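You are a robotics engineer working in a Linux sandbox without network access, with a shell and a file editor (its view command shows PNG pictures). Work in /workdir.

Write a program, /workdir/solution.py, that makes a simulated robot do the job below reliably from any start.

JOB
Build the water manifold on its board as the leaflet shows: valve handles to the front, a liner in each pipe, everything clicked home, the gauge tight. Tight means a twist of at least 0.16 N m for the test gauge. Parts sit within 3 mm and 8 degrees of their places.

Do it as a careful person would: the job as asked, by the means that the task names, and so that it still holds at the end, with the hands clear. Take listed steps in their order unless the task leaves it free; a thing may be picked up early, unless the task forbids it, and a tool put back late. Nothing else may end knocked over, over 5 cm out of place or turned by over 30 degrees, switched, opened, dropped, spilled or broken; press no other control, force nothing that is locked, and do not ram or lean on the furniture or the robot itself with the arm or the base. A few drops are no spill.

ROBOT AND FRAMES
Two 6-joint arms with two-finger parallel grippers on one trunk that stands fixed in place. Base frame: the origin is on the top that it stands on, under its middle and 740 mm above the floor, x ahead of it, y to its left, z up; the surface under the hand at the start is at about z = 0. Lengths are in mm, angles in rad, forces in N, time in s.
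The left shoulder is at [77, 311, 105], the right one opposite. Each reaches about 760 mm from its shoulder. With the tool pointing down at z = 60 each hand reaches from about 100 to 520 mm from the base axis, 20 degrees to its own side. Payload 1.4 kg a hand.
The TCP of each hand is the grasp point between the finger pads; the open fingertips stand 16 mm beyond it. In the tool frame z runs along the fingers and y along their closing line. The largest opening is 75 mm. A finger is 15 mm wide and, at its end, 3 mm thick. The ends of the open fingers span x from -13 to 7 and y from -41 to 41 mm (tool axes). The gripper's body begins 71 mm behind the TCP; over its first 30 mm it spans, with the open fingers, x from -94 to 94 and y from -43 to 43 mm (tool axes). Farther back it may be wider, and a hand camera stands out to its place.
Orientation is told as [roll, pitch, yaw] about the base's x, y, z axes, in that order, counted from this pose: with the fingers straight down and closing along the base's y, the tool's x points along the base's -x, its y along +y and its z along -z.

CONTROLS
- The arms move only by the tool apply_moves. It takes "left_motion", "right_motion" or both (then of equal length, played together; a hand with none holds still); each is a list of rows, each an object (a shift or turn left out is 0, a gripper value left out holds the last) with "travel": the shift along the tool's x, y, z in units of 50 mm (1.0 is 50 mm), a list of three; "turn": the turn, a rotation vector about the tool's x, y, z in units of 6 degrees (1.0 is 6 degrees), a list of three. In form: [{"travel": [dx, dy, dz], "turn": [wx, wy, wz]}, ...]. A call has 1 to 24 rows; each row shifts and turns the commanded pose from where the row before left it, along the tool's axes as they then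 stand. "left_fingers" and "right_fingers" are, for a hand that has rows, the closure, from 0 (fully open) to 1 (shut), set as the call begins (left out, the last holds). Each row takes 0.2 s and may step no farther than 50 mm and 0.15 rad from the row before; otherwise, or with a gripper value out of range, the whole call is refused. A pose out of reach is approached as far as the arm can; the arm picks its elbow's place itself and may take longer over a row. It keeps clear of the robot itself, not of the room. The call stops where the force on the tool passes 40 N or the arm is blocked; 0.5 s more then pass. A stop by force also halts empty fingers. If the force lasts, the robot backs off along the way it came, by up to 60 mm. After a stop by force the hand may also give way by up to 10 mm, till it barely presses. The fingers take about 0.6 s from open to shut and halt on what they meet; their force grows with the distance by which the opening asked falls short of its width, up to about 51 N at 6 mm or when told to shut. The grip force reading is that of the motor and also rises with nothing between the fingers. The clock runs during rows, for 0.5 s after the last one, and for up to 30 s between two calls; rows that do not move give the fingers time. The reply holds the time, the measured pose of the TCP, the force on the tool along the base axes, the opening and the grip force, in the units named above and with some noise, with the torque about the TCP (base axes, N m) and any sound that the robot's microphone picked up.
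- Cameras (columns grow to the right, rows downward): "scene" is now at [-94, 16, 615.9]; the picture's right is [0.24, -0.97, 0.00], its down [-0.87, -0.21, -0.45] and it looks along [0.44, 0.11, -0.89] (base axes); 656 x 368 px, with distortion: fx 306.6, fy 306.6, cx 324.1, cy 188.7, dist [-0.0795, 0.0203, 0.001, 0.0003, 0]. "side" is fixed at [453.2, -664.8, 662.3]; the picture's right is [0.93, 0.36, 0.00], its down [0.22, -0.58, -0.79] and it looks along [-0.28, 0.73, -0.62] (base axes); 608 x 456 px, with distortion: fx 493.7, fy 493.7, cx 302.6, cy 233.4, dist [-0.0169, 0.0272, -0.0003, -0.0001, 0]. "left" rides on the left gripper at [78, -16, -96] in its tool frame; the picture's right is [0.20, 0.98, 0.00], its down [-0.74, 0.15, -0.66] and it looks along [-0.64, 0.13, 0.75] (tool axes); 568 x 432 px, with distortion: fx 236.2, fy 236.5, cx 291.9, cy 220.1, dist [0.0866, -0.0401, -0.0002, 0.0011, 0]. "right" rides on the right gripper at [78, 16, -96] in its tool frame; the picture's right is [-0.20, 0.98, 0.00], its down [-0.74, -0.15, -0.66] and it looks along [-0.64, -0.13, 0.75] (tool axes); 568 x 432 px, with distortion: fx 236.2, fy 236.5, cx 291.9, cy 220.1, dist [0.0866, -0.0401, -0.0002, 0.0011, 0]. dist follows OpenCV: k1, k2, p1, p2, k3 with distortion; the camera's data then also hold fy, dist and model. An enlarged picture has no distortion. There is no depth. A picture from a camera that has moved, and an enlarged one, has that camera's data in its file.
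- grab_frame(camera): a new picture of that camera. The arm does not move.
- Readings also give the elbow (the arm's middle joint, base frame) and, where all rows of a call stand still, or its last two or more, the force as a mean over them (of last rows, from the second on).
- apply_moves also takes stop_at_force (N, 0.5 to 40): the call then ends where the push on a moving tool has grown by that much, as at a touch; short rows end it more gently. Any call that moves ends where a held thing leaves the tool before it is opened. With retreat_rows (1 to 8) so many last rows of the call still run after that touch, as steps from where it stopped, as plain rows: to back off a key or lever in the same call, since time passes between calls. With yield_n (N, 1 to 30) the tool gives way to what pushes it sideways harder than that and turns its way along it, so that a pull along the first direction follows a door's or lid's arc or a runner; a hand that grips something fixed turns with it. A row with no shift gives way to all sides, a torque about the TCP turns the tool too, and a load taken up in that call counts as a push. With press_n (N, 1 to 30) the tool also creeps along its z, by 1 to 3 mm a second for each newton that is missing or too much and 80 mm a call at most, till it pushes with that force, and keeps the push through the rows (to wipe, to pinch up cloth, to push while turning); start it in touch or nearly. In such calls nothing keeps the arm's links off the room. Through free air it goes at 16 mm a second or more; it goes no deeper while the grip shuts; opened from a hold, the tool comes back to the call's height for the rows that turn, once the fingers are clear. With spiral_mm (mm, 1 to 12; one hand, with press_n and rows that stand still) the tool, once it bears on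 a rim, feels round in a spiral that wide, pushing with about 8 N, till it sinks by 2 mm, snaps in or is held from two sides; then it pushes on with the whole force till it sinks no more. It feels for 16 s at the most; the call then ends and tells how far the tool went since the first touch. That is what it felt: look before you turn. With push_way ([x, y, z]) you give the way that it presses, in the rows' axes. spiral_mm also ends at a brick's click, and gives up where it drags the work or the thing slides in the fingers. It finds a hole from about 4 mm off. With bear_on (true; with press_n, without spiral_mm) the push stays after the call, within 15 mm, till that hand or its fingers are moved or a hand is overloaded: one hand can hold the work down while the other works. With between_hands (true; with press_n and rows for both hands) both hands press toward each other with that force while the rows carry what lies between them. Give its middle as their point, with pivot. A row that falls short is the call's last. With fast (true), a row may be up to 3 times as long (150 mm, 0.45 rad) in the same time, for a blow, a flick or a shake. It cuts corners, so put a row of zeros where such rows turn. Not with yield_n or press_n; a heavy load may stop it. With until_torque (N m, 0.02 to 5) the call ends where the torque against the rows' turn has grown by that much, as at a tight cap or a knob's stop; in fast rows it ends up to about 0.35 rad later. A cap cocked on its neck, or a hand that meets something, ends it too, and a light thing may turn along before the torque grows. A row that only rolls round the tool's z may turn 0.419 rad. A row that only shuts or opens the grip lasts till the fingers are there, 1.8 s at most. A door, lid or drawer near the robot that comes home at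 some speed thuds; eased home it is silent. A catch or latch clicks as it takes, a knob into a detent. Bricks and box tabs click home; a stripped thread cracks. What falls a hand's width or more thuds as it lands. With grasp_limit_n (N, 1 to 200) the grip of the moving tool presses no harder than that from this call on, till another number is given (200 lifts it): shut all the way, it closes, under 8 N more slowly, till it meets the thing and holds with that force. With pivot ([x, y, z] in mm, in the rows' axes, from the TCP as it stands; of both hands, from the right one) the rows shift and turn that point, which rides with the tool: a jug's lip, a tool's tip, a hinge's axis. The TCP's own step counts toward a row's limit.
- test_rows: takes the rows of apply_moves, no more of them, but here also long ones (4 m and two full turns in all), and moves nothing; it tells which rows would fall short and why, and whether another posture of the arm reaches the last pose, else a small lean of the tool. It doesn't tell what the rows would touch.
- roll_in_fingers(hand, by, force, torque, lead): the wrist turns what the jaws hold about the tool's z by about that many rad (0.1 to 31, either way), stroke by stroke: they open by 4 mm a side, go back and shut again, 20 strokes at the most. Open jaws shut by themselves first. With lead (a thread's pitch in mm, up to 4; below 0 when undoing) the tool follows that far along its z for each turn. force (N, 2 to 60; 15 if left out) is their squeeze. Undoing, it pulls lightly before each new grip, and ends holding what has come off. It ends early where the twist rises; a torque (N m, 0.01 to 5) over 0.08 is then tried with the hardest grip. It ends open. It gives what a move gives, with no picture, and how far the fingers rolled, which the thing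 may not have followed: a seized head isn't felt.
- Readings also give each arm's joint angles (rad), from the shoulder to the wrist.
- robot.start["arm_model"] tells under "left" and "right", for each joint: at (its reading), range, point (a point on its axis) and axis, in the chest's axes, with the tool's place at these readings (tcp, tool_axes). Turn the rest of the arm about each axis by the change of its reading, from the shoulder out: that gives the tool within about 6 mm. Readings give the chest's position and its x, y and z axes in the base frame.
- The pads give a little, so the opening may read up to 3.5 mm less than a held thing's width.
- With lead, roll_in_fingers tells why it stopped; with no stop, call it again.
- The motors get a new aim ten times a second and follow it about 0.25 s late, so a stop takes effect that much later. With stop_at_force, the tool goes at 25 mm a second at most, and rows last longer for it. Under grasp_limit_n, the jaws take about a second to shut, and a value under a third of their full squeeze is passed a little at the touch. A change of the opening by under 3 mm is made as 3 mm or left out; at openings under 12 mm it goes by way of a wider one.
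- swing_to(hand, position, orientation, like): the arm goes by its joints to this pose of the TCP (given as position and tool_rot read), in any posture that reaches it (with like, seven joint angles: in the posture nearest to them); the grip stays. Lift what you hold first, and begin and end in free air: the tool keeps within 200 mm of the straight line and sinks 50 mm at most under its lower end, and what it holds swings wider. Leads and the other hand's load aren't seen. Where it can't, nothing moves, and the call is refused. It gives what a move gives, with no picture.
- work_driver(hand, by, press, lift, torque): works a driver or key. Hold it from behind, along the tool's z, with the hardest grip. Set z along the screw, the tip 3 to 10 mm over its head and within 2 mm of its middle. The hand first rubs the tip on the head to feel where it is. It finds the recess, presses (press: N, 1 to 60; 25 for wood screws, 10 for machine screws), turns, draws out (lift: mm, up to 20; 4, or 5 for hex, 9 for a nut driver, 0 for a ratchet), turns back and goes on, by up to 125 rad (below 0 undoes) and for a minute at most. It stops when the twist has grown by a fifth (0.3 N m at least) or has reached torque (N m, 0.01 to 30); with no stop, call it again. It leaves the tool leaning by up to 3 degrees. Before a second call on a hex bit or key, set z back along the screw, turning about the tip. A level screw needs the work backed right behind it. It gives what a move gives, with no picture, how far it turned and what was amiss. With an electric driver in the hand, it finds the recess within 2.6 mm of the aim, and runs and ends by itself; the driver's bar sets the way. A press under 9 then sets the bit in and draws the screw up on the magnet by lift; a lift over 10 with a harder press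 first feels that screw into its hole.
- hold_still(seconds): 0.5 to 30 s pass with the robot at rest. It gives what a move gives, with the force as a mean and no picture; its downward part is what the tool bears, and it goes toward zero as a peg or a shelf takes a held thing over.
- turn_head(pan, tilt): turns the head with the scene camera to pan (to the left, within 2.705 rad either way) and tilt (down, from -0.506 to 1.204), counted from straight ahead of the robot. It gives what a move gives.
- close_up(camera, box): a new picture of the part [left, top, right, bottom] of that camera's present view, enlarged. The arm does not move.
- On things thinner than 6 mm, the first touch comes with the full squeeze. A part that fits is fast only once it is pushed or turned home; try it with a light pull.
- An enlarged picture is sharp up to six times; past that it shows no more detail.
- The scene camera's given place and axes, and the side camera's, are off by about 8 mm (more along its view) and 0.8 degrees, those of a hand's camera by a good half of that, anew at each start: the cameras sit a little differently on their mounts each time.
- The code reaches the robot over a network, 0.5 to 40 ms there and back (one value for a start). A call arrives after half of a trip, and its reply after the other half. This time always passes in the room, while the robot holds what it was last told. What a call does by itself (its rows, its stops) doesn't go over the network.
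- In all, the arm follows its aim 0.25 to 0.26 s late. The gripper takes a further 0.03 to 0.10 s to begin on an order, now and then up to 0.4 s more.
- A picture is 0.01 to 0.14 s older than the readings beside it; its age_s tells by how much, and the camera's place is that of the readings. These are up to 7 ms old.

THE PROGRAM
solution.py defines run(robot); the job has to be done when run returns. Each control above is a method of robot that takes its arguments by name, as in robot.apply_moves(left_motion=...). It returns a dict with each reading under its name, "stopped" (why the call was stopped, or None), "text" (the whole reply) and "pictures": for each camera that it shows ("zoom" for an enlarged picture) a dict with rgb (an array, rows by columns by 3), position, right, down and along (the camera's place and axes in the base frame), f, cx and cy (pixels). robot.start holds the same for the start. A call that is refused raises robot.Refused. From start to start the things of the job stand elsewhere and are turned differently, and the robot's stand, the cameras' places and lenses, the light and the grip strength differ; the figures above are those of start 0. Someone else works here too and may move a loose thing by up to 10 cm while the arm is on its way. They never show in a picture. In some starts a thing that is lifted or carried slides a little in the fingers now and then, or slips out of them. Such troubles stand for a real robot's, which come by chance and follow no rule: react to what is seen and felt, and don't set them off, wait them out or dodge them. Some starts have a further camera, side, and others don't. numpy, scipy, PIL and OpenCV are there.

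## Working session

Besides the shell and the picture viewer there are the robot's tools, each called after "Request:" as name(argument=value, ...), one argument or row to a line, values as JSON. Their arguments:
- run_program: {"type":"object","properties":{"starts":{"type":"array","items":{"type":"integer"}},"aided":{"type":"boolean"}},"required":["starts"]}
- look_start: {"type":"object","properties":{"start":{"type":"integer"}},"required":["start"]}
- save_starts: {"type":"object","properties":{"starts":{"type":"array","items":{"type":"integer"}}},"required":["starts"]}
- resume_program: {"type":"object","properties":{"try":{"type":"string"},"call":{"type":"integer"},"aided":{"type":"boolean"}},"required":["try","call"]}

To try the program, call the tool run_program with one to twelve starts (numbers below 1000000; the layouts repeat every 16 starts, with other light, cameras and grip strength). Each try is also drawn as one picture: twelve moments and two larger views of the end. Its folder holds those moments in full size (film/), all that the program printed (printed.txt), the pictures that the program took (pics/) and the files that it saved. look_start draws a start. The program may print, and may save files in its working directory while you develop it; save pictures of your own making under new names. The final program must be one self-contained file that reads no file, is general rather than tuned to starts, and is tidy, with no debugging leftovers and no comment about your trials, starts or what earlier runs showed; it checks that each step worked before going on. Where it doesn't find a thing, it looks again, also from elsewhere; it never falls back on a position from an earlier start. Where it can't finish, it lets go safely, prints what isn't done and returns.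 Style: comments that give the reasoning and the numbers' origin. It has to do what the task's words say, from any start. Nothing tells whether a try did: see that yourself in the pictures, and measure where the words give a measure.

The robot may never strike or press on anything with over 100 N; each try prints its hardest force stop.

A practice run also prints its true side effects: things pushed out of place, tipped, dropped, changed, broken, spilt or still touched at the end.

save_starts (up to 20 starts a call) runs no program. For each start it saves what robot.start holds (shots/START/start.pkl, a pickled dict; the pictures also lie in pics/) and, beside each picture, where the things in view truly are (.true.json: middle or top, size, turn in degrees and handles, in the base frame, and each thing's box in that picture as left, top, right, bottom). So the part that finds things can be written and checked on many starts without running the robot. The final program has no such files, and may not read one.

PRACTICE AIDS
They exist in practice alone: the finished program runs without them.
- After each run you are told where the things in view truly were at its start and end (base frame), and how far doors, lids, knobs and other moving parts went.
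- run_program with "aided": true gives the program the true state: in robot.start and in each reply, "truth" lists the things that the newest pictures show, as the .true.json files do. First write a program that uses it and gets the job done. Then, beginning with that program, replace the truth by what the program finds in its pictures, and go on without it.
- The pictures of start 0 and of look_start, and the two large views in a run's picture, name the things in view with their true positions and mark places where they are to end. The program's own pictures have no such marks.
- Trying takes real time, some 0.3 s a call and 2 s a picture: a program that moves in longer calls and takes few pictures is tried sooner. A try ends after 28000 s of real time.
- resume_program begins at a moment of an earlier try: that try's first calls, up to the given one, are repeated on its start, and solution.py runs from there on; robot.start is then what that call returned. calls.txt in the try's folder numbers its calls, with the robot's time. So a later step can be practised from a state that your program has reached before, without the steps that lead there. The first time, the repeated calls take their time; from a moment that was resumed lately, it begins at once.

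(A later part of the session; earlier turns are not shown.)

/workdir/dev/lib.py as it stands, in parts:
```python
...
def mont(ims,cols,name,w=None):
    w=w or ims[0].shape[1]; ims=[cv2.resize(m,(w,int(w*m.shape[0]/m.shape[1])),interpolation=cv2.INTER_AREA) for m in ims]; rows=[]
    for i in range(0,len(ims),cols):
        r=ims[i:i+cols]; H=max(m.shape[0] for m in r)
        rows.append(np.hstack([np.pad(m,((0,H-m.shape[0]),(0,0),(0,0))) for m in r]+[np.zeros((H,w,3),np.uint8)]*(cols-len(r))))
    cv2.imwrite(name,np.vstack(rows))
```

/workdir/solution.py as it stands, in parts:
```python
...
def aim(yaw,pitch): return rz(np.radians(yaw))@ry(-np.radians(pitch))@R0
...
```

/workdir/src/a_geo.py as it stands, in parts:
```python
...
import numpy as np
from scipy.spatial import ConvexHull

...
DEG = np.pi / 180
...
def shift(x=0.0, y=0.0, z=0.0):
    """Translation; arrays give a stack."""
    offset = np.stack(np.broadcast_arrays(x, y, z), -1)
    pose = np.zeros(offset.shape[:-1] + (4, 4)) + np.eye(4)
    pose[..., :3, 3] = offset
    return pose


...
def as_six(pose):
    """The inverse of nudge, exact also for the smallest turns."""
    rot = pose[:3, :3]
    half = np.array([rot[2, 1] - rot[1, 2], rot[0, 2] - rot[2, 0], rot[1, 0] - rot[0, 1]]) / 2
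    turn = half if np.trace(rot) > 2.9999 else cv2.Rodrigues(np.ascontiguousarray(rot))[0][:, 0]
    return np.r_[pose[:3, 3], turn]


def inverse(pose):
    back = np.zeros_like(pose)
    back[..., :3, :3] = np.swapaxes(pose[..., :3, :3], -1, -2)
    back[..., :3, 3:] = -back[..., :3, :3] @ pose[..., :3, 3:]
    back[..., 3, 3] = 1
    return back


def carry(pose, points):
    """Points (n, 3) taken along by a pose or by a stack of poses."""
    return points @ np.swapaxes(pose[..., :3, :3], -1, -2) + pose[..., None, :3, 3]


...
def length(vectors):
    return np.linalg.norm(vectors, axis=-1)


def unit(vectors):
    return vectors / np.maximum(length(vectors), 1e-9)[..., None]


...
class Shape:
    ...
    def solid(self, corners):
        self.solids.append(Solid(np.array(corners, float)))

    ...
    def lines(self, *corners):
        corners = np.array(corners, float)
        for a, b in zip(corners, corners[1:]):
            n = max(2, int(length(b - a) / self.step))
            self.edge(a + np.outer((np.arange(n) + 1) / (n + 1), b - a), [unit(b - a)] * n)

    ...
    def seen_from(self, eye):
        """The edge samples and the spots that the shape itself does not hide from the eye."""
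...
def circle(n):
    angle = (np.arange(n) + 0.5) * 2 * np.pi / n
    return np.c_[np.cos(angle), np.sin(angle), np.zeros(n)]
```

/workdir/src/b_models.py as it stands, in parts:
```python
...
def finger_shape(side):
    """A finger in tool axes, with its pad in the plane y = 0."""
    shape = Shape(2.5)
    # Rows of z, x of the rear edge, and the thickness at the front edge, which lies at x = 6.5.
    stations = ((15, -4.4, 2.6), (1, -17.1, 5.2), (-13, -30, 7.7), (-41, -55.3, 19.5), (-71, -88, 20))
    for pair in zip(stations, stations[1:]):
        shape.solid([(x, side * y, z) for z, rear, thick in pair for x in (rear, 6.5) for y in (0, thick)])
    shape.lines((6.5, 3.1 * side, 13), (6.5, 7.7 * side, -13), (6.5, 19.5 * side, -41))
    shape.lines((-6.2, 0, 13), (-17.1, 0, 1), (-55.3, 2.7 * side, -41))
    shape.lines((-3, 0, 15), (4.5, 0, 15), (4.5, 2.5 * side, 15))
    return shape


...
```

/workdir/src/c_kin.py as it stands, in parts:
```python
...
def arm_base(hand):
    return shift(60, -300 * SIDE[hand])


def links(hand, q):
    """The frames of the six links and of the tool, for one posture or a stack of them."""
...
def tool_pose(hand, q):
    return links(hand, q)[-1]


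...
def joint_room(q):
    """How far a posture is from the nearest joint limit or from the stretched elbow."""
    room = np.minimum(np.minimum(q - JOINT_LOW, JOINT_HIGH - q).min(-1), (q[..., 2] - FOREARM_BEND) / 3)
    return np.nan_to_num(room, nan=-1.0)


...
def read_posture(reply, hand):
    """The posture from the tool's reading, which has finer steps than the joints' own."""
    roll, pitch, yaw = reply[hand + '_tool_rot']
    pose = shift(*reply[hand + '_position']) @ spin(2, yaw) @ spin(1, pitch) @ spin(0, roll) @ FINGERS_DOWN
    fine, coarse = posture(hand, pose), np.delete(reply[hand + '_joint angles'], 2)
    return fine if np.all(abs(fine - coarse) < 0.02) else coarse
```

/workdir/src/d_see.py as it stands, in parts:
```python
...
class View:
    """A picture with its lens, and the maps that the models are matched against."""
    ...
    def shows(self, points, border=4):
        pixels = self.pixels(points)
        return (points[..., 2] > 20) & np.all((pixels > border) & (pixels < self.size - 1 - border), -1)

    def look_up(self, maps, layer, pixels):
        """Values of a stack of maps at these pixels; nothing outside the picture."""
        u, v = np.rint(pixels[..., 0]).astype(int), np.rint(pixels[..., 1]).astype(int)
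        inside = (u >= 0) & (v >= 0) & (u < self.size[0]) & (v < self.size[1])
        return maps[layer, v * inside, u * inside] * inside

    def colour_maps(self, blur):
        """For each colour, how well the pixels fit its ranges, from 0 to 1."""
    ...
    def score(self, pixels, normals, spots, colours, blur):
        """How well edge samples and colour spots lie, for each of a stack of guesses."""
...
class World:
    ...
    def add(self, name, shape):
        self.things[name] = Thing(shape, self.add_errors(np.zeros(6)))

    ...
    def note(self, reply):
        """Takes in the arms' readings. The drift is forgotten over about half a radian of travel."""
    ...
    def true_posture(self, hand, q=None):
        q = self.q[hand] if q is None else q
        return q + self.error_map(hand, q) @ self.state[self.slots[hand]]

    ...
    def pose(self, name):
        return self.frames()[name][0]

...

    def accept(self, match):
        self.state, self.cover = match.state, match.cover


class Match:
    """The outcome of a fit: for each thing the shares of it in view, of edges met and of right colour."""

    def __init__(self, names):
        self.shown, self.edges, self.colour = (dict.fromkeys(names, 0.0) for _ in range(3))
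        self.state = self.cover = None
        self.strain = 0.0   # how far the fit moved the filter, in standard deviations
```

View /workdir/view/m.png

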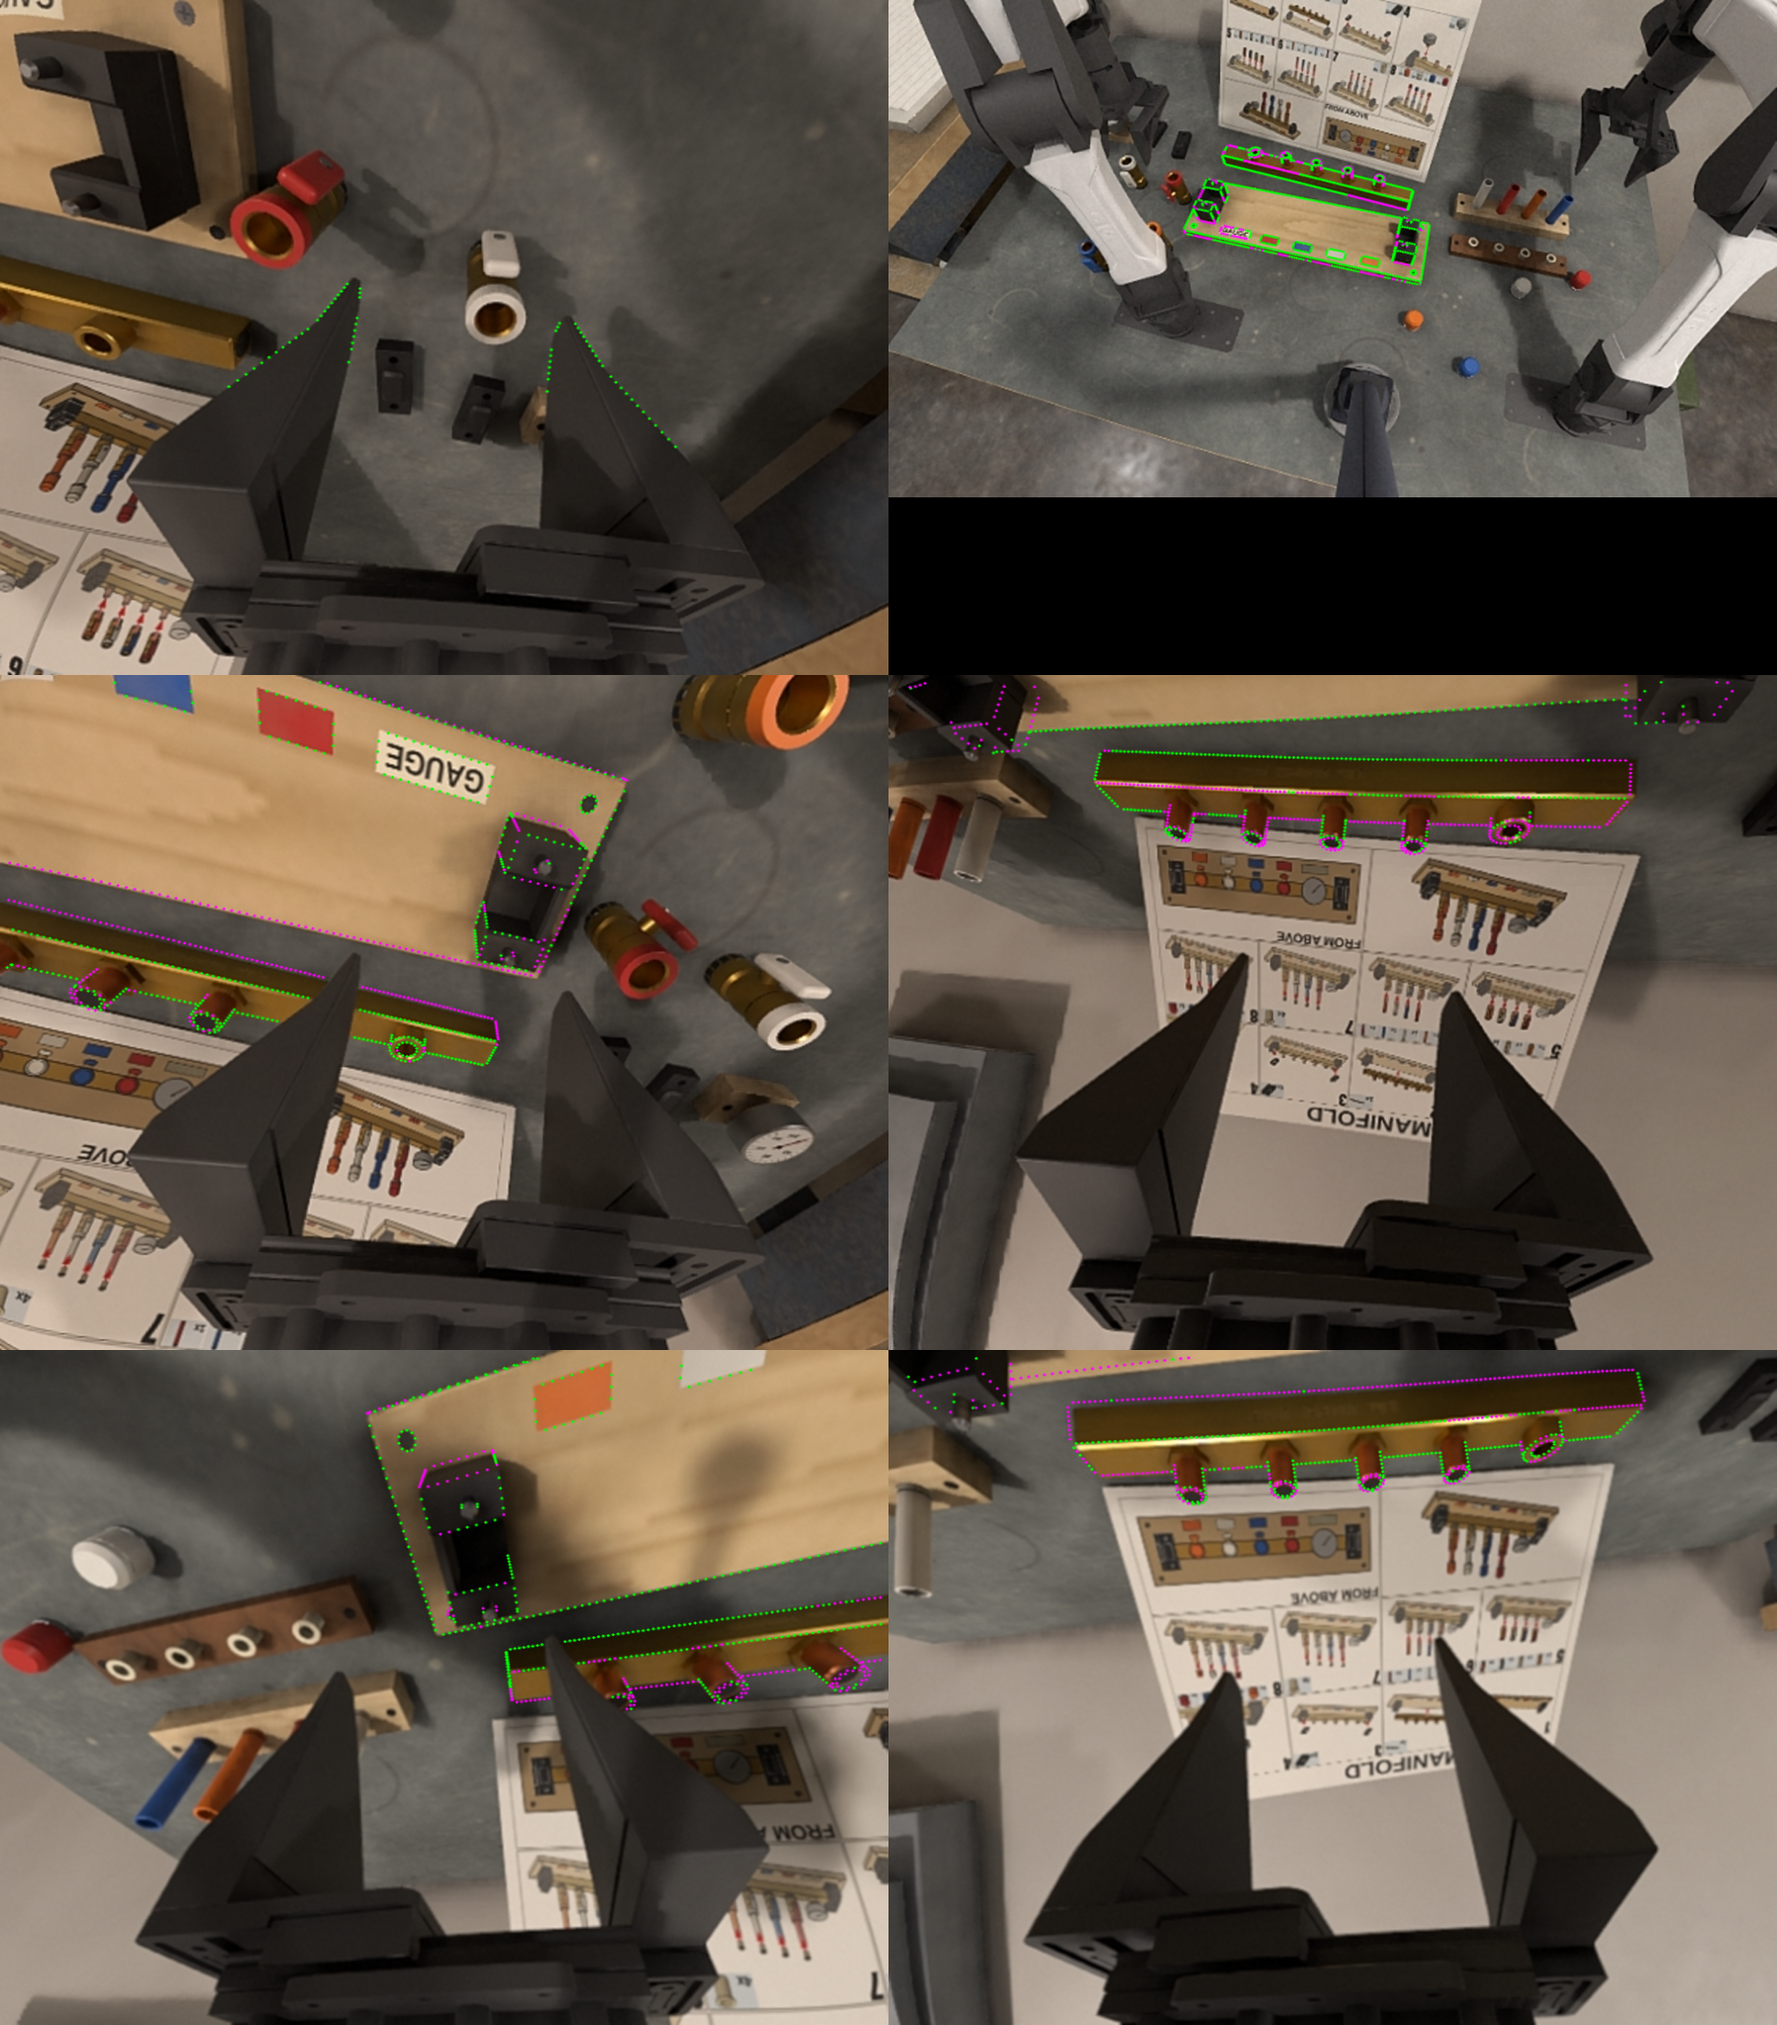

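```bash
cd /workdir; python3 - <<'E'
import re
s=open('src/b_models.py').read()
old=s[s.index("    # Rows of z, x of the rear edge"):s.index("    shape.lines((6.5, 3.1 * side")]
new='''    # Cross sections: z, x and y of the rear edge, and the thickness at the front edge (x = 6.5).
    sections = ((15, -4.4, 0, 2.6), (1, -17.1, 0, 5.2), (-13, -28, 0.9, 7.7), (-41, -55.3, 2.7, 19.5), (-71, -88, 5, 20))
    for pair in zip(sections, sections[1:]):
        shape.solid([(x, side * y, z) for z, rear, inner, thick in pair
                     for x, y in ((6.5, 0), (6.5, thick), (rear, inner), (rear, thick))])
'''
open('src/b_models.py','w').write(s.replace(old,new))
s=open('src/d_see.py').read()
s=s.replace('''    def accept(self, match):
        self.state, self.cover = match.state, match.cover
''','''    def accept(self, match):
        self.state, self.cover = match.state, match.cover

    def scan(self, view, shape, poses, step, count):
        """The best few of many poses, `step` apart: by colour first, then by edges as well."""
        local = inverse(self.pose(view.camera + ' camera')) @ poses
        middle = carry(local, shape.corners().mean(0)[None])[:, 0]
        keep = view.shows(middle)
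        poses, local, middle = poses[keep], local[keep], middle[keep]
        eyes = inverse(local)[:, :3, 3]
        # Poses that are seen from about the same side and distance share one outline.
        kinds = np.rint(2.5 * unit(eyes)) @ [1, 8, 64] + 512 * np.rint(np.log2(length(middle)))
        scores = np.zeros(len(poses))
        for kind in np.unique(kinds):
            group = np.flatnonzero(kinds == kind)
            edges, spots = shape.seen_from(eyes[group].mean(0))
            edges, spots = self.random.permutation(edges)[:70], self.random.permutation(spots)[:24]
            if len(spots) < 3:
                continue
            blur = max(1, 0.5 * step * view.focal[0] / length(middle[group]).mean())
            colours = spots[:, 3].astype(int)
            tint = view.look_up(view.colour_maps(2), colours[:8], view.pixels(carry(local[group], spots[:8, :3])))
            group = group[tint.mean(1) > 0.25]
            pixels = view.pixels(carry(local[group], edges[:, :3]))
            along = view.pixels(carry(local[group], edges[:, :3] + 0.1 * edges[:, 3:6])) - pixels
            scores[group] = view.score(pixels, along[..., ::-1] * [-1, 1],
                                       view.pixels(carry(local[group], spots[:, :3])), colours, blur)
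        found = []
        while len(found) < count and np.any(scores > 0.3):
            best = scores.argmax()
            found.append((scores[best], poses[best]))
            alike = np.sum(poses[:, :3, :3] * poses[best, :3, :3], (1, 2)) > 1.5
            scores[alike & (length(middle - middle[best]) < 3 * step)] = 0
        return found
''')
open('src/d_see.py','w').write(s)
E
cat > src/e_room.py <<'E'

# ---------------------------------------------------------------------------------------------
# Keeping clear of things
# ---------------------------------------------------------------------------------------------

class Room:
    """The height of all that stands on the table, as one arm has to keep clear of it."""
    CELL = 2.0
    CORNER = np.array([-560.0, -1000.0])
    WIDENINGS = np.array([0, 2, 4, 6, 10, 14, 20, 28])
    SKINS = {}

    def __init__(self, world, hand, without=()):
        self.world, self.hand = world, hand
        frames = world.frames()
        solids = [carry(frames[name][0], solid.corners) for name, thing in world.things.items()
                  if name in frames and name not in without and thing.parent != hand for solid in thing.shape.solids]
        for arm in SIDE:
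            poses = links(arm, world.true_posture(arm))
            solids += [carry(poses[link], shape.corners()) for link, shape in world.body[arm] if arm != hand or link == 0]
        # The head's mast with its foot.
        solids += [56 * circle(12) + [0, 0, 70], np.array([(x, y, 900.0) for x in (-220, 25) for y in (-35, 35)])]
        heights = np.zeros((1000, 600), np.float32)
        for corners in sorted(solids, key=lambda c: c[:, 2].max()):
            outline = cv2.convexHull(np.int32((corners[:, :2] - self.CORNER) / self.CELL * 16))
            cv2.fillConvexPoly(heights, outline, float(corners[:, 2].max()), shift=4)
        heights[:, -20:] = 900      # the arms need not go beyond x = 600, where the wall is near
        layers = [heights]
        for more in np.diff(self.WIDENINGS):
            size = int(2 * more / self.CELL) + 1
            layers.append(cv2.dilate(layers[-1], cv2.getStructuringElement(cv2.MORPH_ELLIPSE, (size, size))))
        self.heights = np.stack(layers, -1).reshape(-1, len(layers))

    def gaps(self, points):
        """How far points are from anything, up to the last widening; below 0 inside it."""
        cell = np.clip(np.rint((points[..., :2] - self.CORNER) / self.CELL).astype(int), 0, [599, 999])
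        cell = cell[..., 1] * 600 + cell[..., 0]
        gaps = np.full(cell.shape, float(self.WIDENINGS[-1]))
        near = points[..., 2] < self.heights[cell, -1] + self.WIDENINGS[-1]
        gaps[near] = np.minimum(points[near][:, 2:] - self.heights[cell[near]], self.WIDENINGS + 1).max(-1)
        return gaps

    def skin(self, shape, spacing):
        if shape not in self.SKINS:
            self.SKINS[shape] = shape.skin(spacing)
        return self.SKINS[shape]

    def clearance(self, q, opening, load=None):
        """For each true posture, the least gap at the fingertips and that at all the rest.

        The load is a held shape with its pose in the tool; it counts with the fingertips.
        """
        poses = links(self.hand, q)
        fingers = np.vstack([self.skin(self.world.things[f'{self.hand} finger {sign}'].shape, 9)
                             + [0, sign * opening / 2, 0] for sign in (-1, 1)])
        tips = fingers[fingers[:, 2] > -16]
        if load:
            tips = np.vstack([tips, carry(load[1], self.skin(load[0], 12))])
        rest = [carry(poses[6], fingers[fingers[:, 2] <= -16])]
        rest += [carry(poses[link], self.skin(shape, 16 if link == 6 else 26))
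                 for link, shape in self.world.body[self.hand] if link > 2]
        tips, rest = carry(poses[6], tips), np.concatenate(rest, 1)
        gaps = self.gaps(rest).min(1)
        # The hand against its own upper arm, taken as a rod of 45 mm radius.
        own = carry(inverse(poses[1]), np.concatenate([tips[:, ::3], rest[:, ::3]], 1))
        own[..., 2] -= np.clip(own[..., 2], 0, 264)
        gaps = np.minimum(gaps, length(own).min(1) - 45)
        for link, shape in self.world.body[self.hand][:2]:
            points = self.skin(shape, 26)
            points = carry(poses[link], points)
            away = length(points[..., :2] - arm_base(self.hand)[:2, 3]) > 95
            gaps = np.minimum(gaps, self.gaps(points).min(1, where=away, initial=99))
        return self.gaps(tips).min(1), gaps

    def route(self, start, goal, opening, load=None):
        """Postures that lead from start to goal in straight joint moves, or None.

        A moving arm strays by a centimetre or so, hence 18 mm of room, less only near the ends.
        """
        def gap(q):
            return np.minimum(*self.clearance(q, opening, load))

        ends = np.array([start, goal])
        end_points, end_gaps = tool_pose(self.hand, ends)[:, :3, 3], gap(ends)

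        def free(a, b):
            q = np.linspace(a, b, int(abs(b - a).max() / 0.025) + 2)
            from_ends = length(tool_pose(self.hand, q)[:, None, :3, 3] - end_points)
            return np.all(gap(q) >= np.minimum(18, (end_gaps - 2.5 + 0.2 * from_ends).min(1)))

        if free(start, goal):
            return [goal]
        random = self.world.random
        for stray in (0.15, 0.3, 0.6):
            # Leaning the upper arm back and opening the elbow and the wrist all raise the hand.
            nodes = start + np.clip(random.uniform(-0.5, 1.5, (60, 1)), 0, 1) * (goal - start)
            nodes += stray * (random.normal(size=(60, 6)) * 0.6 - np.array([0, 1, 0.5, 0.7, 0, 0]) * random.uniform(0, 2, (60, 1)))
            nodes = np.vstack([ends, nodes[(joint_room(nodes) > 0.05) & (abs(nodes[:, 4] - np.pi / 2) < 1.3) & (gap(nodes) >= 20)]])
            costs = length((nodes[:, None] - nodes) * [1, 1, 1, 0.6, 0.5, 0.3]) + 0.05
            checked = set()
            for _ in range(80):
                before = dijkstra(costs, indices=1, return_predecessors=True)[1]
                if before[0] < 0:
                    break
                path = [0]
                while path[-1] != 1:
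                    path.append(before[path[-1]])
                for leg in zip(path, path[1:]):
                    if leg not in checked and not free(*nodes[list(leg)]):
                        costs[leg] = costs[leg[::-1]] = 0
                        break
                    checked.add(leg)
                else:
                    return list(nodes[path[1:]])
        return None

E
sed -i 's/^from scipy.spatial import ConvexHull/from scipy.sparse.csgraph import dijkstra\nfrom scipy.spatial import ConvexHull/' src/a_geo.py
cat > src/f_rig.py <<'E'

# ---------------------------------------------------------------------------------------------
# Driving the arms and the cameras
# ---------------------------------------------------------------------------------------------

class Rig:
    """The robot's controls, in terms of joint postures, kept in step with the world."""
    PARKED = np.array([-2.25, 0.65, 0.95, 0.9, np.pi / 2, 0.0])

    def __init__(self, robot):
        self.robot, self.world = robot, World()
        self.reply = robot.start
        self.world.note(robot.start)
        self.aim = dict(self.world.q)       # the posture that each arm is told to have
        # Most of each first picture is the grey table, which gives the camera's white balance.
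        self.table_colour = {camera: np.median(picture['rgb'].reshape(-1, 3), 0)
                             for camera, picture in robot.start['pictures'].items()}

    def call(self, control, **arguments):
        reply = getattr(self.robot, control)(**arguments)
        if 'left_position' in reply:
            self.reply = reply
            self.world.note(reply)
        return reply

    def play(self, hand, postures, opening=None, **options):
        """Sends these postures as one row each, and returns the last reply."""
        if opening is not None:
            options[hand + '_fingers'] = float(np.clip(1 - opening / 75, 0, 1))
        for first in range(0, len(postures), 24):
            batch = postures[first:first + 24]
            poses = tool_pose(hand, np.array([self.aim[hand], *batch]))
            steps = [as_six(step) for step in inverse(poses[:-1]) @ poses[1:]]
            rows = [{'travel': (step[:3] / 50).tolist(), 'turn': (step[3:] / (6 * DEG)).tolist()} for step in steps]
            reply = self.call('apply_moves', **{hand + '_motion': rows}, **options)
            self.aim[hand] = batch[-1]
            if reply['stopped']:
                break
        return reply

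    def leg(self, hand, a, b, pace):
        """Rows for a straight joint move that eases in and out, at most `pace` mm a row."""
        poses = tool_pose(hand, np.linspace(a, b, 12))
        steps = np.array([as_six(step) for step in inverse(poses[:-1]) @ poses[1:]])
        rate = 11 * max(length(steps[:, :3]).max() / pace, length(steps[:, 3:]).max() / 0.14)
        speeds = np.r_[0.4, np.ones(max(0, int(np.ceil(rate - 0.8)))), 0.4]
        return list(a + np.outer(np.cumsum(speeds) / speeds.sum(), b - a))

    def glide(self, hand, postures, pace=40, opening=None):
        rows, last = [], self.aim[hand]
        for q in postures:
            rows += self.leg(hand, last, q, pace) + [q]
            last = q
        return self.play(hand, rows, opening)

    def view(self, camera, picture=None):
        """A new picture, or the given one, ready for matching."""
        picture = picture or self.call('grab_frame', camera=camera)['pictures'][camera]
        if camera == 'scene':
            axes, _, back = np.linalg.svd(np.array([picture['right'], picture['down'], picture['along']], float).T)
            self.world.head = shift(*picture['position'])
            self.world.head[:3, :3] = axes @ back
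        return View(camera, picture, self.table_colour[camera])

    def close_up(self, view, points):
        """An enlarged picture of the part of this view in which these points lie."""
        pixels = view.pixels(carry(inverse(self.world.pose(view.camera + ' camera')), points))
        low, high = np.clip(pixels.min(0), 0, view.size), np.clip(pixels.max(0), 0, view.size)
        half = view.size / 2 * np.clip(((high - low) / view.size).max(), 1 / 6, 1)
        middle = np.clip((low + high) / 2, half, view.size - half)
        reply = self.call('close_up', camera=view.camera, box=np.r_[middle - half, middle + half].tolist())
        return View(view.camera, reply['pictures']['zoom'], self.table_colour[view.camera])

E
cat > dev/harness.py <<'E'

# ==== DEV HARNESS ====
import pickle, time, traceback
np.set_printoptions(precision=3, suppress=True, linewidth=170)
_OUT = open('out.txt', 'w'); _LOG = []; _T0 = time.time()
def pr(*a): print('%5.0f' % (time.time() - _T0), *a, file=_OUT, flush=True)
class Tap:
    def __init__(s, robot):
        s.r, s.start, s.Refused = robot, robot.start, robot.Refused; s.n = 0; s.keep('start', {}, robot.start)
    def keep(s, name, k, r):
        r = dict(r)
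        if r.get('pictures'):
            r['pictures'] = {c: dict(p, rgb=cv2.imencode('.png', p['rgb'])[1]) for c, p in r['pictures'].items() if c != 'side'}
        with open('log.pkl', 'ab') as f: pickle.dump((name, k, r), f)
    def __getattr__(s, name):
        if name.startswith('__'): raise AttributeError(name)
        def f(**k):
            r = getattr(s.r, name)(**k); s.n += 1; s.keep(name, k, r); return r
        return f
E
cat >> dev/lib.py <<'E'
def load_log(d):
    L=[]
    with open(os.path.join(d,'log.pkl'),'rb') as f:
        while True:
            try: L.append(pickle.load(f))
            except EOFError: return L
def unpack(r):
    r=dict(r)
    if r.get('pictures'): r['pictures']={c:dict(p,rgb=cv2.imdecode(p['rgb'],1)) for c,p in r['pictures'].items()}
    return r
E
cat > dev/x1.py <<'E'
def run(robot):
    rig = Rig(Tap(robot)); w = rig.world
    for h in SIDE:
        q = rig.aim[h].copy(); up = q.copy(); up[1:] = [-0.1, 1.3, 0.9, np.pi / 2, 0]
        rig.glide(h, [up, rig.PARKED]); pr(h, rig.reply['stopped'], w.q[h] - rig.aim[h])
    v = rig.view('scene')
    t = [t for t in robot.start['truth'] if 'bar' in t['name']]
    y0 = robot.start['head pan, tilt'][0]
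    P = [t['centre'][1] for t in robot.start['truth'] if 'liner' in t['name'] or 'pipe' in t['name']]
    by = 145 + 50 * round((max(P) + 127) / 50) if P else -155
    rig.call('turn_head', pan=float(np.arctan2(by, 400)), tilt=0.95); v = rig.view('scene')
    for y in (-360, 0, 360):
        for x in (170, 390):
            rig.close_up(v, np.array([(x + a, by + y + b, z) for a in (-130, 130) for b in (-200, 200) for z in (0, 60)], float))
    pr('done', by)
    for pan in (1.9, -1.9):
        rig.call('turn_head', pan=pan, tilt=0.7); rig.view('scene')
    h = 'left'; q0 = np.array([-1.2, 0.3, 1.3, 0.9, 1.4, 0.2]); rig.glide(h, [q0])
    for d in list(range(0, 16, 2)) + list(range(16, -16, -2)) + list(range(-16, 6, 2)):
        rig.play(h, [q0 + d * 1e-3]); pr(d, (read_posture(rig.reply, h) - q0) * 1e3)
    for d in (30, 0, -30, 0, 10, 0, -10, 0):
        rig.play(h, [q0 + d * 1e-3]); pr(d, (read_posture(rig.reply, h) - q0) * 1e3)
        rig.play(h, [q0 + d * 1e-3] * 5); pr(' .', (read_posture(rig.reply, h) - q0) * 1e3)
E
cat > mk.sh <<'E'
#!/bin/bash
# mk.sh [dev file]: builds solution.py; with a dev file the harness is appended
cd /workdir; if [ -n "$1" ]; then cat src/*.py dev/harness.py dev/$1.py > solution.py; else cat src/*.py > solution.py; fi; python3 -m py_compile solution.py
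E
chmod +x mk.sh; ./mk.sh x1; python3 -c "
exec(open('dev/lib.py').read())
print([p[:3,3] for p in links('left',Rig.PARKED)]); print(tool_pose('left',np.array([0,-0.1, 1.3, 0.9, np.pi / 2, 0])))"
```

```text
[array([ 60., 300.,   0.]), array([ 47.437, 315.561, 105.   ]), array([-52.926, 439.874, 315.166]), array([-207.864,  631.783,  367.987]), array([-235.684,  666.242,  308.702]), array([-235.684,  666.242,  308.702]), array([-276.06 ,  716.253,  149.139])]
[[ -0.505   0.      0.863 445.468]
 [  0.      1.      0.    300.   ]
 [ -0.863   0.     -0.505 353.085]
 [  0.      0.      0.      1.   ]]
```

Request:
run_program(
  starts=[0,2,14,10],
  aided=true,
)

```text
start 0: the program ran to its end; ended at 74 s after 69 calls; force stops 1, the hardest at 40 N; side effects: none; picture: runs/008_start0/film.png
truly, at the start (base frame, mm): brass manifold bar middle [364.0, 159.0, 26.0], turned -93.0 degrees; pipe liner middle [285.0, -127.0, 18.0], turned -90.0 degrees; pipe liner middle [285.0, -169.0, 18.0], turned -90.0 degrees; pipe liner middle [285.0, -211.0, 18.0], turned -90.0 degrees; pipe liner middle [285.0, -253.0, 18.0], turned -90.0 degrees; saddle clamp middle [401.0, 497.0, 9.0], turned -92.0 degrees; saddle clamp middle [385.0, 432.0, 9.0], turned -81.0 degrees; test gauge middle [390.0, 565.0, 31.0], turned -90.0 degrees; red ball valve middle [264.0, 380.0, 33.0], turned -116.0 degrees; blue ball valve middle [109.0, 454.0, 33.0], turned -70.0 degrees; white ball valve middle [277.0, 471.0, 33.0], turned -81.0 degrees; orange ball valve middle [161.0, 371.0, 33.0], turned -114.0 degrees; red pipe length middle [360.0, -169.0, 48.0], turned -90.0 degrees; blue pipe length middle [360.0, -253.0, 48.0], turned -90.0 degrees; white pipe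 length middle [360.0, -127.0, 48.0], turned -90.0 degrees; orange pipe length middle [360.0, -211.0, 48.0], turned -90.0 degrees
truly, at the end (base frame, mm): brass manifold bar middle [364.0, 159.0, 26.0], turned -93.0 degrees; pipe liner middle [285.0, -127.0, 18.0], turned -90.0 degrees; pipe liner middle [285.0, -169.0, 18.0], turned -90.0 degrees; pipe liner middle [285.0, -211.0, 18.0], turned -90.0 degrees; pipe liner middle [285.0, -253.0, 18.0], turned -90.0 degrees; saddle clamp middle [401.0, 497.0, 9.0], turned -92.0 degrees; saddle clamp middle [385.0, 432.0, 9.0], turned -81.0 degrees; test gauge middle [390.0, 565.0, 31.0], turned -90.0 degrees; red ball valve middle [264.0, 380.0, 33.0], turned -116.0 degrees; blue ball valve middle [109.0, 454.0, 33.0], turned -70.0 degrees; white ball valve middle [277.0, 471.0, 33.0], turned -81.0 degrees; orange ball valve middle [161.0, 371.0, 33.0], turned -114.0 degrees; red pipe length middle [360.0, -169.0, 48.0], turned -90.0 degrees; blue pipe length middle [360.0, -253.0, 48.0], turned -90.0 degrees; white pipe length middle [360.0, -127.0, 48.0], turned -90.0 degrees; orange pipe length middle [360.0, -211.0, 48.0], turned -90.0 degrees

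start 2: the program ran to its end; ended at 76 s after 69 calls; force stops 0; side effects: none; picture: runs/008_start2/film.png
truly, at the start (base frame, mm): brass manifold bar middle [354.0, 253.0, 26.0], turned -79.0 degrees; pipe liner middle [285.0, -77.0, 18.0], turned -90.0 degrees; pipe liner middle [285.0, -119.0, 18.0], turned -90.0 degrees; pipe liner middle [285.0, -161.0, 18.0], turned -90.0 degrees; pipe liner middle [285.0, -203.0, 18.0], turned -90.0 degrees; saddle clamp middle [266.0, 497.0, 9.0], turned -100.0 degrees; saddle clamp middle [372.0, 489.0, 9.0], turned -55.0 degrees; test gauge middle [390.0, 615.0, 31.0], turned -90.0 degrees; red ball valve middle [301.0, 551.0, 33.0], turned -70.0 degrees; blue ball valve middle [151.0, 536.0, 33.0], turned -126.0 degrees; white ball valve middle [192.0, 432.0, 33.0], turned -115.0 degrees; orange ball valve middle [121.0, 447.0, 33.0], turned -128.0 degrees; red pipe length middle [360.0, -119.0, 48.0], turned -90.0 degrees; blue pipe length middle [360.0, -203.0, 48.0], turned -90.0 degrees; white pipe length middle [360.0, -77.0, 48.0], turned -90.0 degrees; orange pipe length middle [360.0, -161.0, 48.0], turned -90.0 degrees
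truly, at the end (base frame, mm): brass manifold bar middle [354.0, 253.0, 26.0], turned -79.0 degrees; pipe liner middle [285.0, -77.0, 18.0], turned -90.0 degrees; pipe liner middle [285.0, -119.0, 18.0], turned -90.0 degrees; pipe liner middle [285.0, -161.0, 18.0], turned -90.0 degrees; pipe liner middle [285.0, -203.0, 18.0], turned -90.0 degrees; saddle clamp middle [266.0, 497.0, 9.0], turned -100.0 degrees; saddle clamp middle [372.0, 489.0, 9.0], turned -55.0 degrees; test gauge middle [390.0, 615.0, 31.0], turned -90.0 degrees; red ball valve middle [301.0, 551.0, 33.0], turned -70.0 degrees; blue ball valve middle [151.0, 536.0, 33.0], turned -126.0 degrees; white ball valve middle [192.0, 432.0, 33.0], turned -115.0 degrees; orange ball valve middle [121.0, 447.0, 33.0], turned -128.0 degrees; red pipe length middle [360.0, -119.0, 48.0], turned -90.0 degrees; blue pipe length middle [360.0, -203.0, 48.0], turned -90.0 degrees; white pipe length middle [360.0, -77.0, 48.0], turned -90.0 degrees; orange pipe length middle [360.0, -161.0, 48.0], turned -90.0 degrees

start 14: the program ran to its end; ended at 73 s after 69 calls; force stops 0; side effects: none; picture: runs/008_start14/film.png
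truly, at the start (base frame, mm): brass manifold bar middle [377.0, -140.0, 26.0], turned -91.0 degrees; pipe liner middle [285.0, -427.0, 18.0], turned -90.0 degrees; pipe liner middle [285.0, -469.0, 18.0], turned -90.0 degrees; pipe liner middle [284.0, -511.0, 18.0], turned -89.0 degrees; pipe liner middle [285.0, -553.0, 18.0], turned -90.0 degrees; saddle clamp middle [271.0, 228.0, 9.0], turned -109.0 degrees; saddle clamp middle [286.0, 165.0, 9.0], turned -81.0 degrees; test gauge middle [390.0, 265.0, 31.0], turned -90.0 degrees; red ball valve middle [168.0, 90.0, 33.0], turned -72.0 degrees; blue ball valve middle [235.0, 295.0, 33.0], turned -68.0 degrees; white ball valve middle [168.0, 16.0, 33.0], turned -100.0 degrees; orange ball valve middle [294.0, 66.0, 33.0], turned -97.0 degrees; red pipe length middle [360.0, -469.0, 48.0], turned -90.0 degrees; blue pipe length middle [360.0, -553.0, 48.0], turned -90.0 degrees; white pipe length middle [360.0, -427.0, 48.0], turned -90.0 degrees; orange pipe length middle [360.0, -511.0, 48.0], turned -90.0 degrees
truly, at the end (base frame, mm): brass manifold bar middle [377.0, -140.0, 26.0], turned -91.0 degrees; pipe liner middle [285.0, -427.0, 18.0], turned -90.0 degrees; pipe liner middle [285.0, -469.0, 18.0], turned -90.0 degrees; pipe liner middle [284.0, -511.0, 18.0], turned -89.0 degrees; pipe liner middle [285.0, -553.0, 18.0], turned -90.0 degrees; saddle clamp middle [271.0, 228.0, 9.0], turned -109.0 degrees; saddle clamp middle [286.0, 165.0, 9.0], turned -81.0 degrees; test gauge middle [390.0, 265.0, 31.0], turned -90.0 degrees; red ball valve middle [168.0, 90.0, 33.0], turned -72.0 degrees; blue ball valve middle [235.0, 295.0, 33.0], turned -68.0 degrees; white ball valve middle [168.0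, 16.0, 33.0], turned -100.0 degrees; orange ball valve middle [294.0, 66.0, 33.0], turned -97.0 degrees; red pipe length middle [360.0, -469.0, 48.0], turned -90.0 degrees; blue pipe length middle [360.0, -553.0, 48.0], turned -90.0 degrees; white pipe length middle [360.0, -427.0, 48.0], turned -90.0 degrees; orange pipe length middle [360.0, -511.0, 48.0], turned -90.0 degrees

start 10: the program ran to its end; ended at 74 s after 69 calls; force stops 0; side effects: none; picture: runs/008_start10/film.png
truly, at the start (base frame, mm): brass manifold bar middle [374.0, 152.0, 26.0], turned -103.0 degrees; pipe liner middle [285.0, -127.0, 18.0], turned -90.0 degrees; pipe liner middle [285.0, -169.0, 18.0], turned -90.0 degrees; pipe liner middle [285.0, -211.0, 18.0], turned -90.0 degrees; pipe liner middle [285.0, -253.0, 18.0], turned -90.0 degrees; saddle clamp middle [408.0, 464.0, 9.0], turned -111.0 degrees; saddle clamp middle [451.0, 386.0, 9.0], turned -68.0 degrees; test gauge middle [390.0, 565.0, 31.0], turned -90.0 degrees; red ball valve middle [172.0, 382.0, 33.0], turned -125.0 degrees; blue ball valve middle [138.0, 561.0, 33.0], turned -73.0 degrees; white ball valve middle [266.0, 406.0, 33.0], turned -70.0 degrees; orange ball valve middle [270.0, 507.0, 33.0], turned -124.0 degrees; red pipe length middle [360.0, -169.0, 48.0], turned -90.0 degrees; blue pipe length middle [360.0, -253.0, 48.0], turned -90.0 degrees; white pipe length middle [360.0, -127.0, 48.0], turned -90.0 degrees; orange pipe length middle [360.0, -211.0, 48.0], turned -90.0 degrees
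truly, at the end (base frame, mm): brass manifold bar middle [374.0, 152.0, 26.0], turned -103.0 degrees; pipe liner middle [285.0, -127.0, 18.0], turned -90.0 degrees; pipe liner middle [285.0, -169.0, 18.0], turned -90.0 degrees; pipe liner middle [285.0, -211.0, 18.0], turned -90.0 degrees; pipe liner middle [285.0, -253.0, 18.0], turned -90.0 degrees; saddle clamp middle [408.0, 464.0, 9.0], turned -111.0 degrees; saddle clamp middle [451.0, 386.0, 9.0], turned -68.0 degrees; test gauge middle [390.0, 565.0, 31.0], turned -90.0 degrees; red ball valve middle [172.0, 382.0, 33.0], turned -125.0 degrees; blue ball valve middle [138.0, 561.0, 33.0], turned -73.0 degrees; white ball valve middle [266.0, 406.0, 33.0], turned -70.0 degrees; orange ball valve middle [270.0, 507.0, 33.0], turned -124.0 degrees; red pipe length middle [360.0, -169.0, 48.0], turned -90.0 degrees; blue pipe length middle [360.0, -253.0, 48.0], turned -90.0 degrees; white pipe length middle [360.0, -127.0, 48.0], turned -90.0 degrees; orange pipe length middle [360.0, -211.0, 48.0], turned -90.0 degrees
```

```bash
cd /workdir; ls runs; cat runs/*_start2/out.txt; head -4 runs/*_start14/out.txt
```

```text
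002_start0
003_start0
004_start0
005_start0
006_start0
007_start0
008_start0
008_start10
008_start14
008_start2
   26 left None [-0.001 -0.012  0.017 -0.012 -0.006 -0.003]
   46 right None [ 0.001 -0.004  0.002 -0.001 -0.     0.004]
   56 done 195
   85 0 [-4.663  0.245 10.835 -6.956  2.651 -5.798]
   87 2 [-3.739 -0.014 10.362 -6.131  0.9   -0.521]
   90 4 [ 2.66  -0.427 11.483 -1.888  2.74   1.262]
   92 6 [ 1.78   2.146 10.681 -0.02   2.635  2.747]
   94 8 [ 4.372  0.937 15.772 -2.155  1.032  2.729]
   96 10 [ 3.599  7.608 14.843  8.481  0.269  2.519]
   98 12 [ 6.692  7.385 14.405  8.708  2.044  5.09 ]
  100 14 [12.611  9.158 19.198  8.224 12.227 12.276]
  103 16 [12.6   11.873 18.532  8.072 11.818 12.549]
  105 14 [12.331 11.241 17.752  9.946 13.62  12.257]
  107 12 [11.043 12.901  7.364 16.39  11.904 11.803]
  109 10 [ 9.496 12.753  6.701 11.582 12.657  6.975]
  111 8 [ 9.878 13.791  1.244 15.004 13.073  7.152]
  113 6 [11.304 11.492  6.6    3.133 10.578  7.367]
  115 4 [ 7.447 12.099  5.88   5.122 10.268  7.77 ]
  117 2 [6.676 9.885 3.727 4.57  8.26  5.666]
  120 0 [ 1.85   5.823  3.765  3.079 -0.459  1.232]
  122 -2 [1.458 2.649 2.917 0.245 1.826 1.556]
  124 -4 [-1.178  1.648 -0.363 -0.529  0.438  0.39 ]
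  126 -6 [-2.444  1.718 -6.881 -1.747 -1.648 -5.975]
  128 -8 [-2.793 -2.187 -6.062 -6.759 -6.837 -6.207]
  131 -10 [-7.38  -3.956 -8.275 -9.717 -7.884 -7.616]
  133 -12 [ -9.316  -9.253  -6.187 -18.411  -7.013  -8.447]
  136 -14 [ -8.87   -9.053  -8.686 -14.086  -6.115  -7.834]
  138 -16 [-13.686 -10.888  -6.775 -18.358 -13.426 -18.036]
  140 -14 [ -8.73  -13.745  -1.871 -25.904 -11.056 -15.586]
  142 -12 [ -8.73  -13.967  -2.034 -21.351  -9.788 -15.079]
  144 -10 [ -7.9   -13.751  -2.536 -17.816  -7.734  -8.083]
  146 -8 [ -6.416 -13.503  -2.012 -16.904  -7.171  -6.611]
  148 -6 [-7.399 -8.763 -2.015 -8.986 -9.488 -8.947]
  151 -4 [-6.476 -7.233 -1.516 -6.019 -7.864 -7.561]
  153 -2 [ -5.652  -5.687   4.174 -11.578 -10.907  -8.156]
  155 0 [ 2.397 -3.987  6.538 -9.044  0.753  0.723]
  157 2 [ 1.999 -3.838  8.467 -8.503  1.146  2.459]
  159 4 [ 1.428  1.161  7.403 -0.314 -0.724  2.028]
  161 30 [28.019 23.205 30.079 17.456 25.568 21.705]
  165  . [26.747 23.382 33.853 17.803 24.443 27.511]
  168 0 [-0.192 13.67   1.376  5.975  0.169 -2.12 ]
  172  . [ 0.019 13.833  0.405  6.474  1.455 -0.295]
  174 -30 [-31.68  -24.797 -23.289 -27.6   -29.315 -30.135]
  179  . [-30.885 -26.614 -21.595 -29.799 -27.154 -28.274]
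  181 0 [ -5.684  -9.091   0.867 -12.905  -4.144  -7.995]
  187  . [ -2.942  -6.785  -0.841 -11.04   -3.008  -5.365]
  189 10 [ 3.642  2.617 13.843 -4.063  0.797  6.196]
  194  . [ 4.068  2.051 14.195 -3.908  1.048  6.546]
  196 0 [ 2.245  4.569  6.421 -0.346  2.314  2.878]
  200  . [ 1.1    3.377  8.187 -2.191  2.032  3.47 ]
  204 -10 [ -9.102  -3.252  -6.033 -10.232 -10.533 -10.313]
  208  . [-7.977 -1.951 -8.129 -9.215 -7.879 -9.479]
  210 0 [ -2.568  -3.447   7.219 -11.684  -2.581  -0.099]
  214  . [-2.991 -1.683  4.879 -8.874 -4.421 -1.771]
   24 left None [ 0.001 -0.014  0.02  -0.015 -0.004 -0.001]
   41 right None [ 0.001 -0.007  0.011 -0.008 -0.001 -0.001]
   51 done -155
   81 0 [-5.242  7.539 -5.236  1.628  3.497 -4.64 ]
```

```bash
cd /workdir
python3 - <<'E'
exec(open('dev/lib.py').read())
L=load_log('runs/008_start0')
for i,(n,k,r) in enumerate(L[:8]): print(i,n,len(k.get('left_motion',k.get('right_motion',[]))),r.get('t'),r['stopped'],r.get('left_position'),r.get('left_force'),r.get('right_position'),r.get('right_force'))
for i,(n,k,r) in enumerate(L):
    if r['stopped']: print(i,r['text'][:600])
A=np.array([np.r_[r['right_position'],np.array(r['right_tool_rot'])*1e3,np.array(r['right_joint angles'])*1e3] for n,k,r in L[20:] if 'right_position' in r]); print(A.std(0))
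print([round(b[2]['t']-a[2]['t'],2) for a,b in zip(L[20:30],L[21:])])
ims=[]
for s in (2,14):
  for n,k,r in load_log(f'runs/008_start{s}')[1:]:
    if r.get('pictures'): ims+= [np.ascontiguousarray(p['rgb'][:,:,::-1]) for p in unpack(r)['pictures'].values()]
mont(ims[1:10]+ims[11:12]+ims[18:20],3,'view/m.png',600)
E
```

```text
0 start 0 0.0 None [268.0, 465.8, 101.8] [-0.4, 0.1, 0.0] [397.2, -296.6, 122.3] [-0.6, -0.2, -0.1]
1 apply_moves 24 5.4 None [117.1, 770.5, 263.4] [0.6, -2.2, -0.7] [397.3, -296.3, 122.3] [0.4, 0.9, -0.3]
2 apply_moves 13 8.7 None [-275.5, 715.2, 153.6] [-5.3, 7.1, 4.9] [397.3, -296.5, 122.3] [0.2, 0.5, -0.7]
3 apply_moves 24 14.1 None [-276.2, 714.9, 153.1] [-2.1, 3.3, 1.5] [319.1, -681.0, 280.5] [2.4, -3.0, 3.2]
4 apply_moves 19 18.5 None [-276.4, 714.9, 152.9] [1.2, -0.8, 0.8] [-275.5, -715.2, 151.0] [-2.9, -3.3, 2.8]
5 grab_frame 0 None None None None None None
6 turn_head 0 19.7 None [-276.4, 714.9, 152.9] [1.0, -0.6, 0.3] [-275.5, -715.1, 150.7] [0.2, -1.3, 1.3]
7 grab_frame 0 None None None None None None
18 t: 29.3
left_position: [-38.4, 785.3, 190.9]
left_tool_rot: [0.381, -0.74, 1.693]
left_force: [0.3, -7.9, -5.2]
left_wrist_torque: [0.01, -0.03, 0.05]
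left_gripper_width: 72.1
left_gripper_force: 0.1
left_joint angles: [-1.641, 0.41, 0.0, 1.229, 0.78, 1.986, 0.044]
left_elbow: [52.1, 425.0, 347.0]
right_position: [-275.5, -714.9, 150.2]
right_tool_rot: [0.0, -0.647, -2.248]
right_force: [3.3, 3.5, -2.5]
right_wrist_torque: [0.04, 0.0, -0.03]
right_gripper_width: 75.0
right_gripper_force: 0.0
right_joint angles: [-2.25, 0.635, 0.0, 0.974, 0.885, 1.567, -0.003]
right_elbow: [-51.1, -437.0, 318.2
[0.063 0.063 0.03  0.    0.    0.    0.    0.427 0.    0.    0.    0.    0.   ]
[0.7, 0.8, 0.7, 0.8, 0.7, 0.8, 0.7, 0.8, 0.7, 0.8]
```

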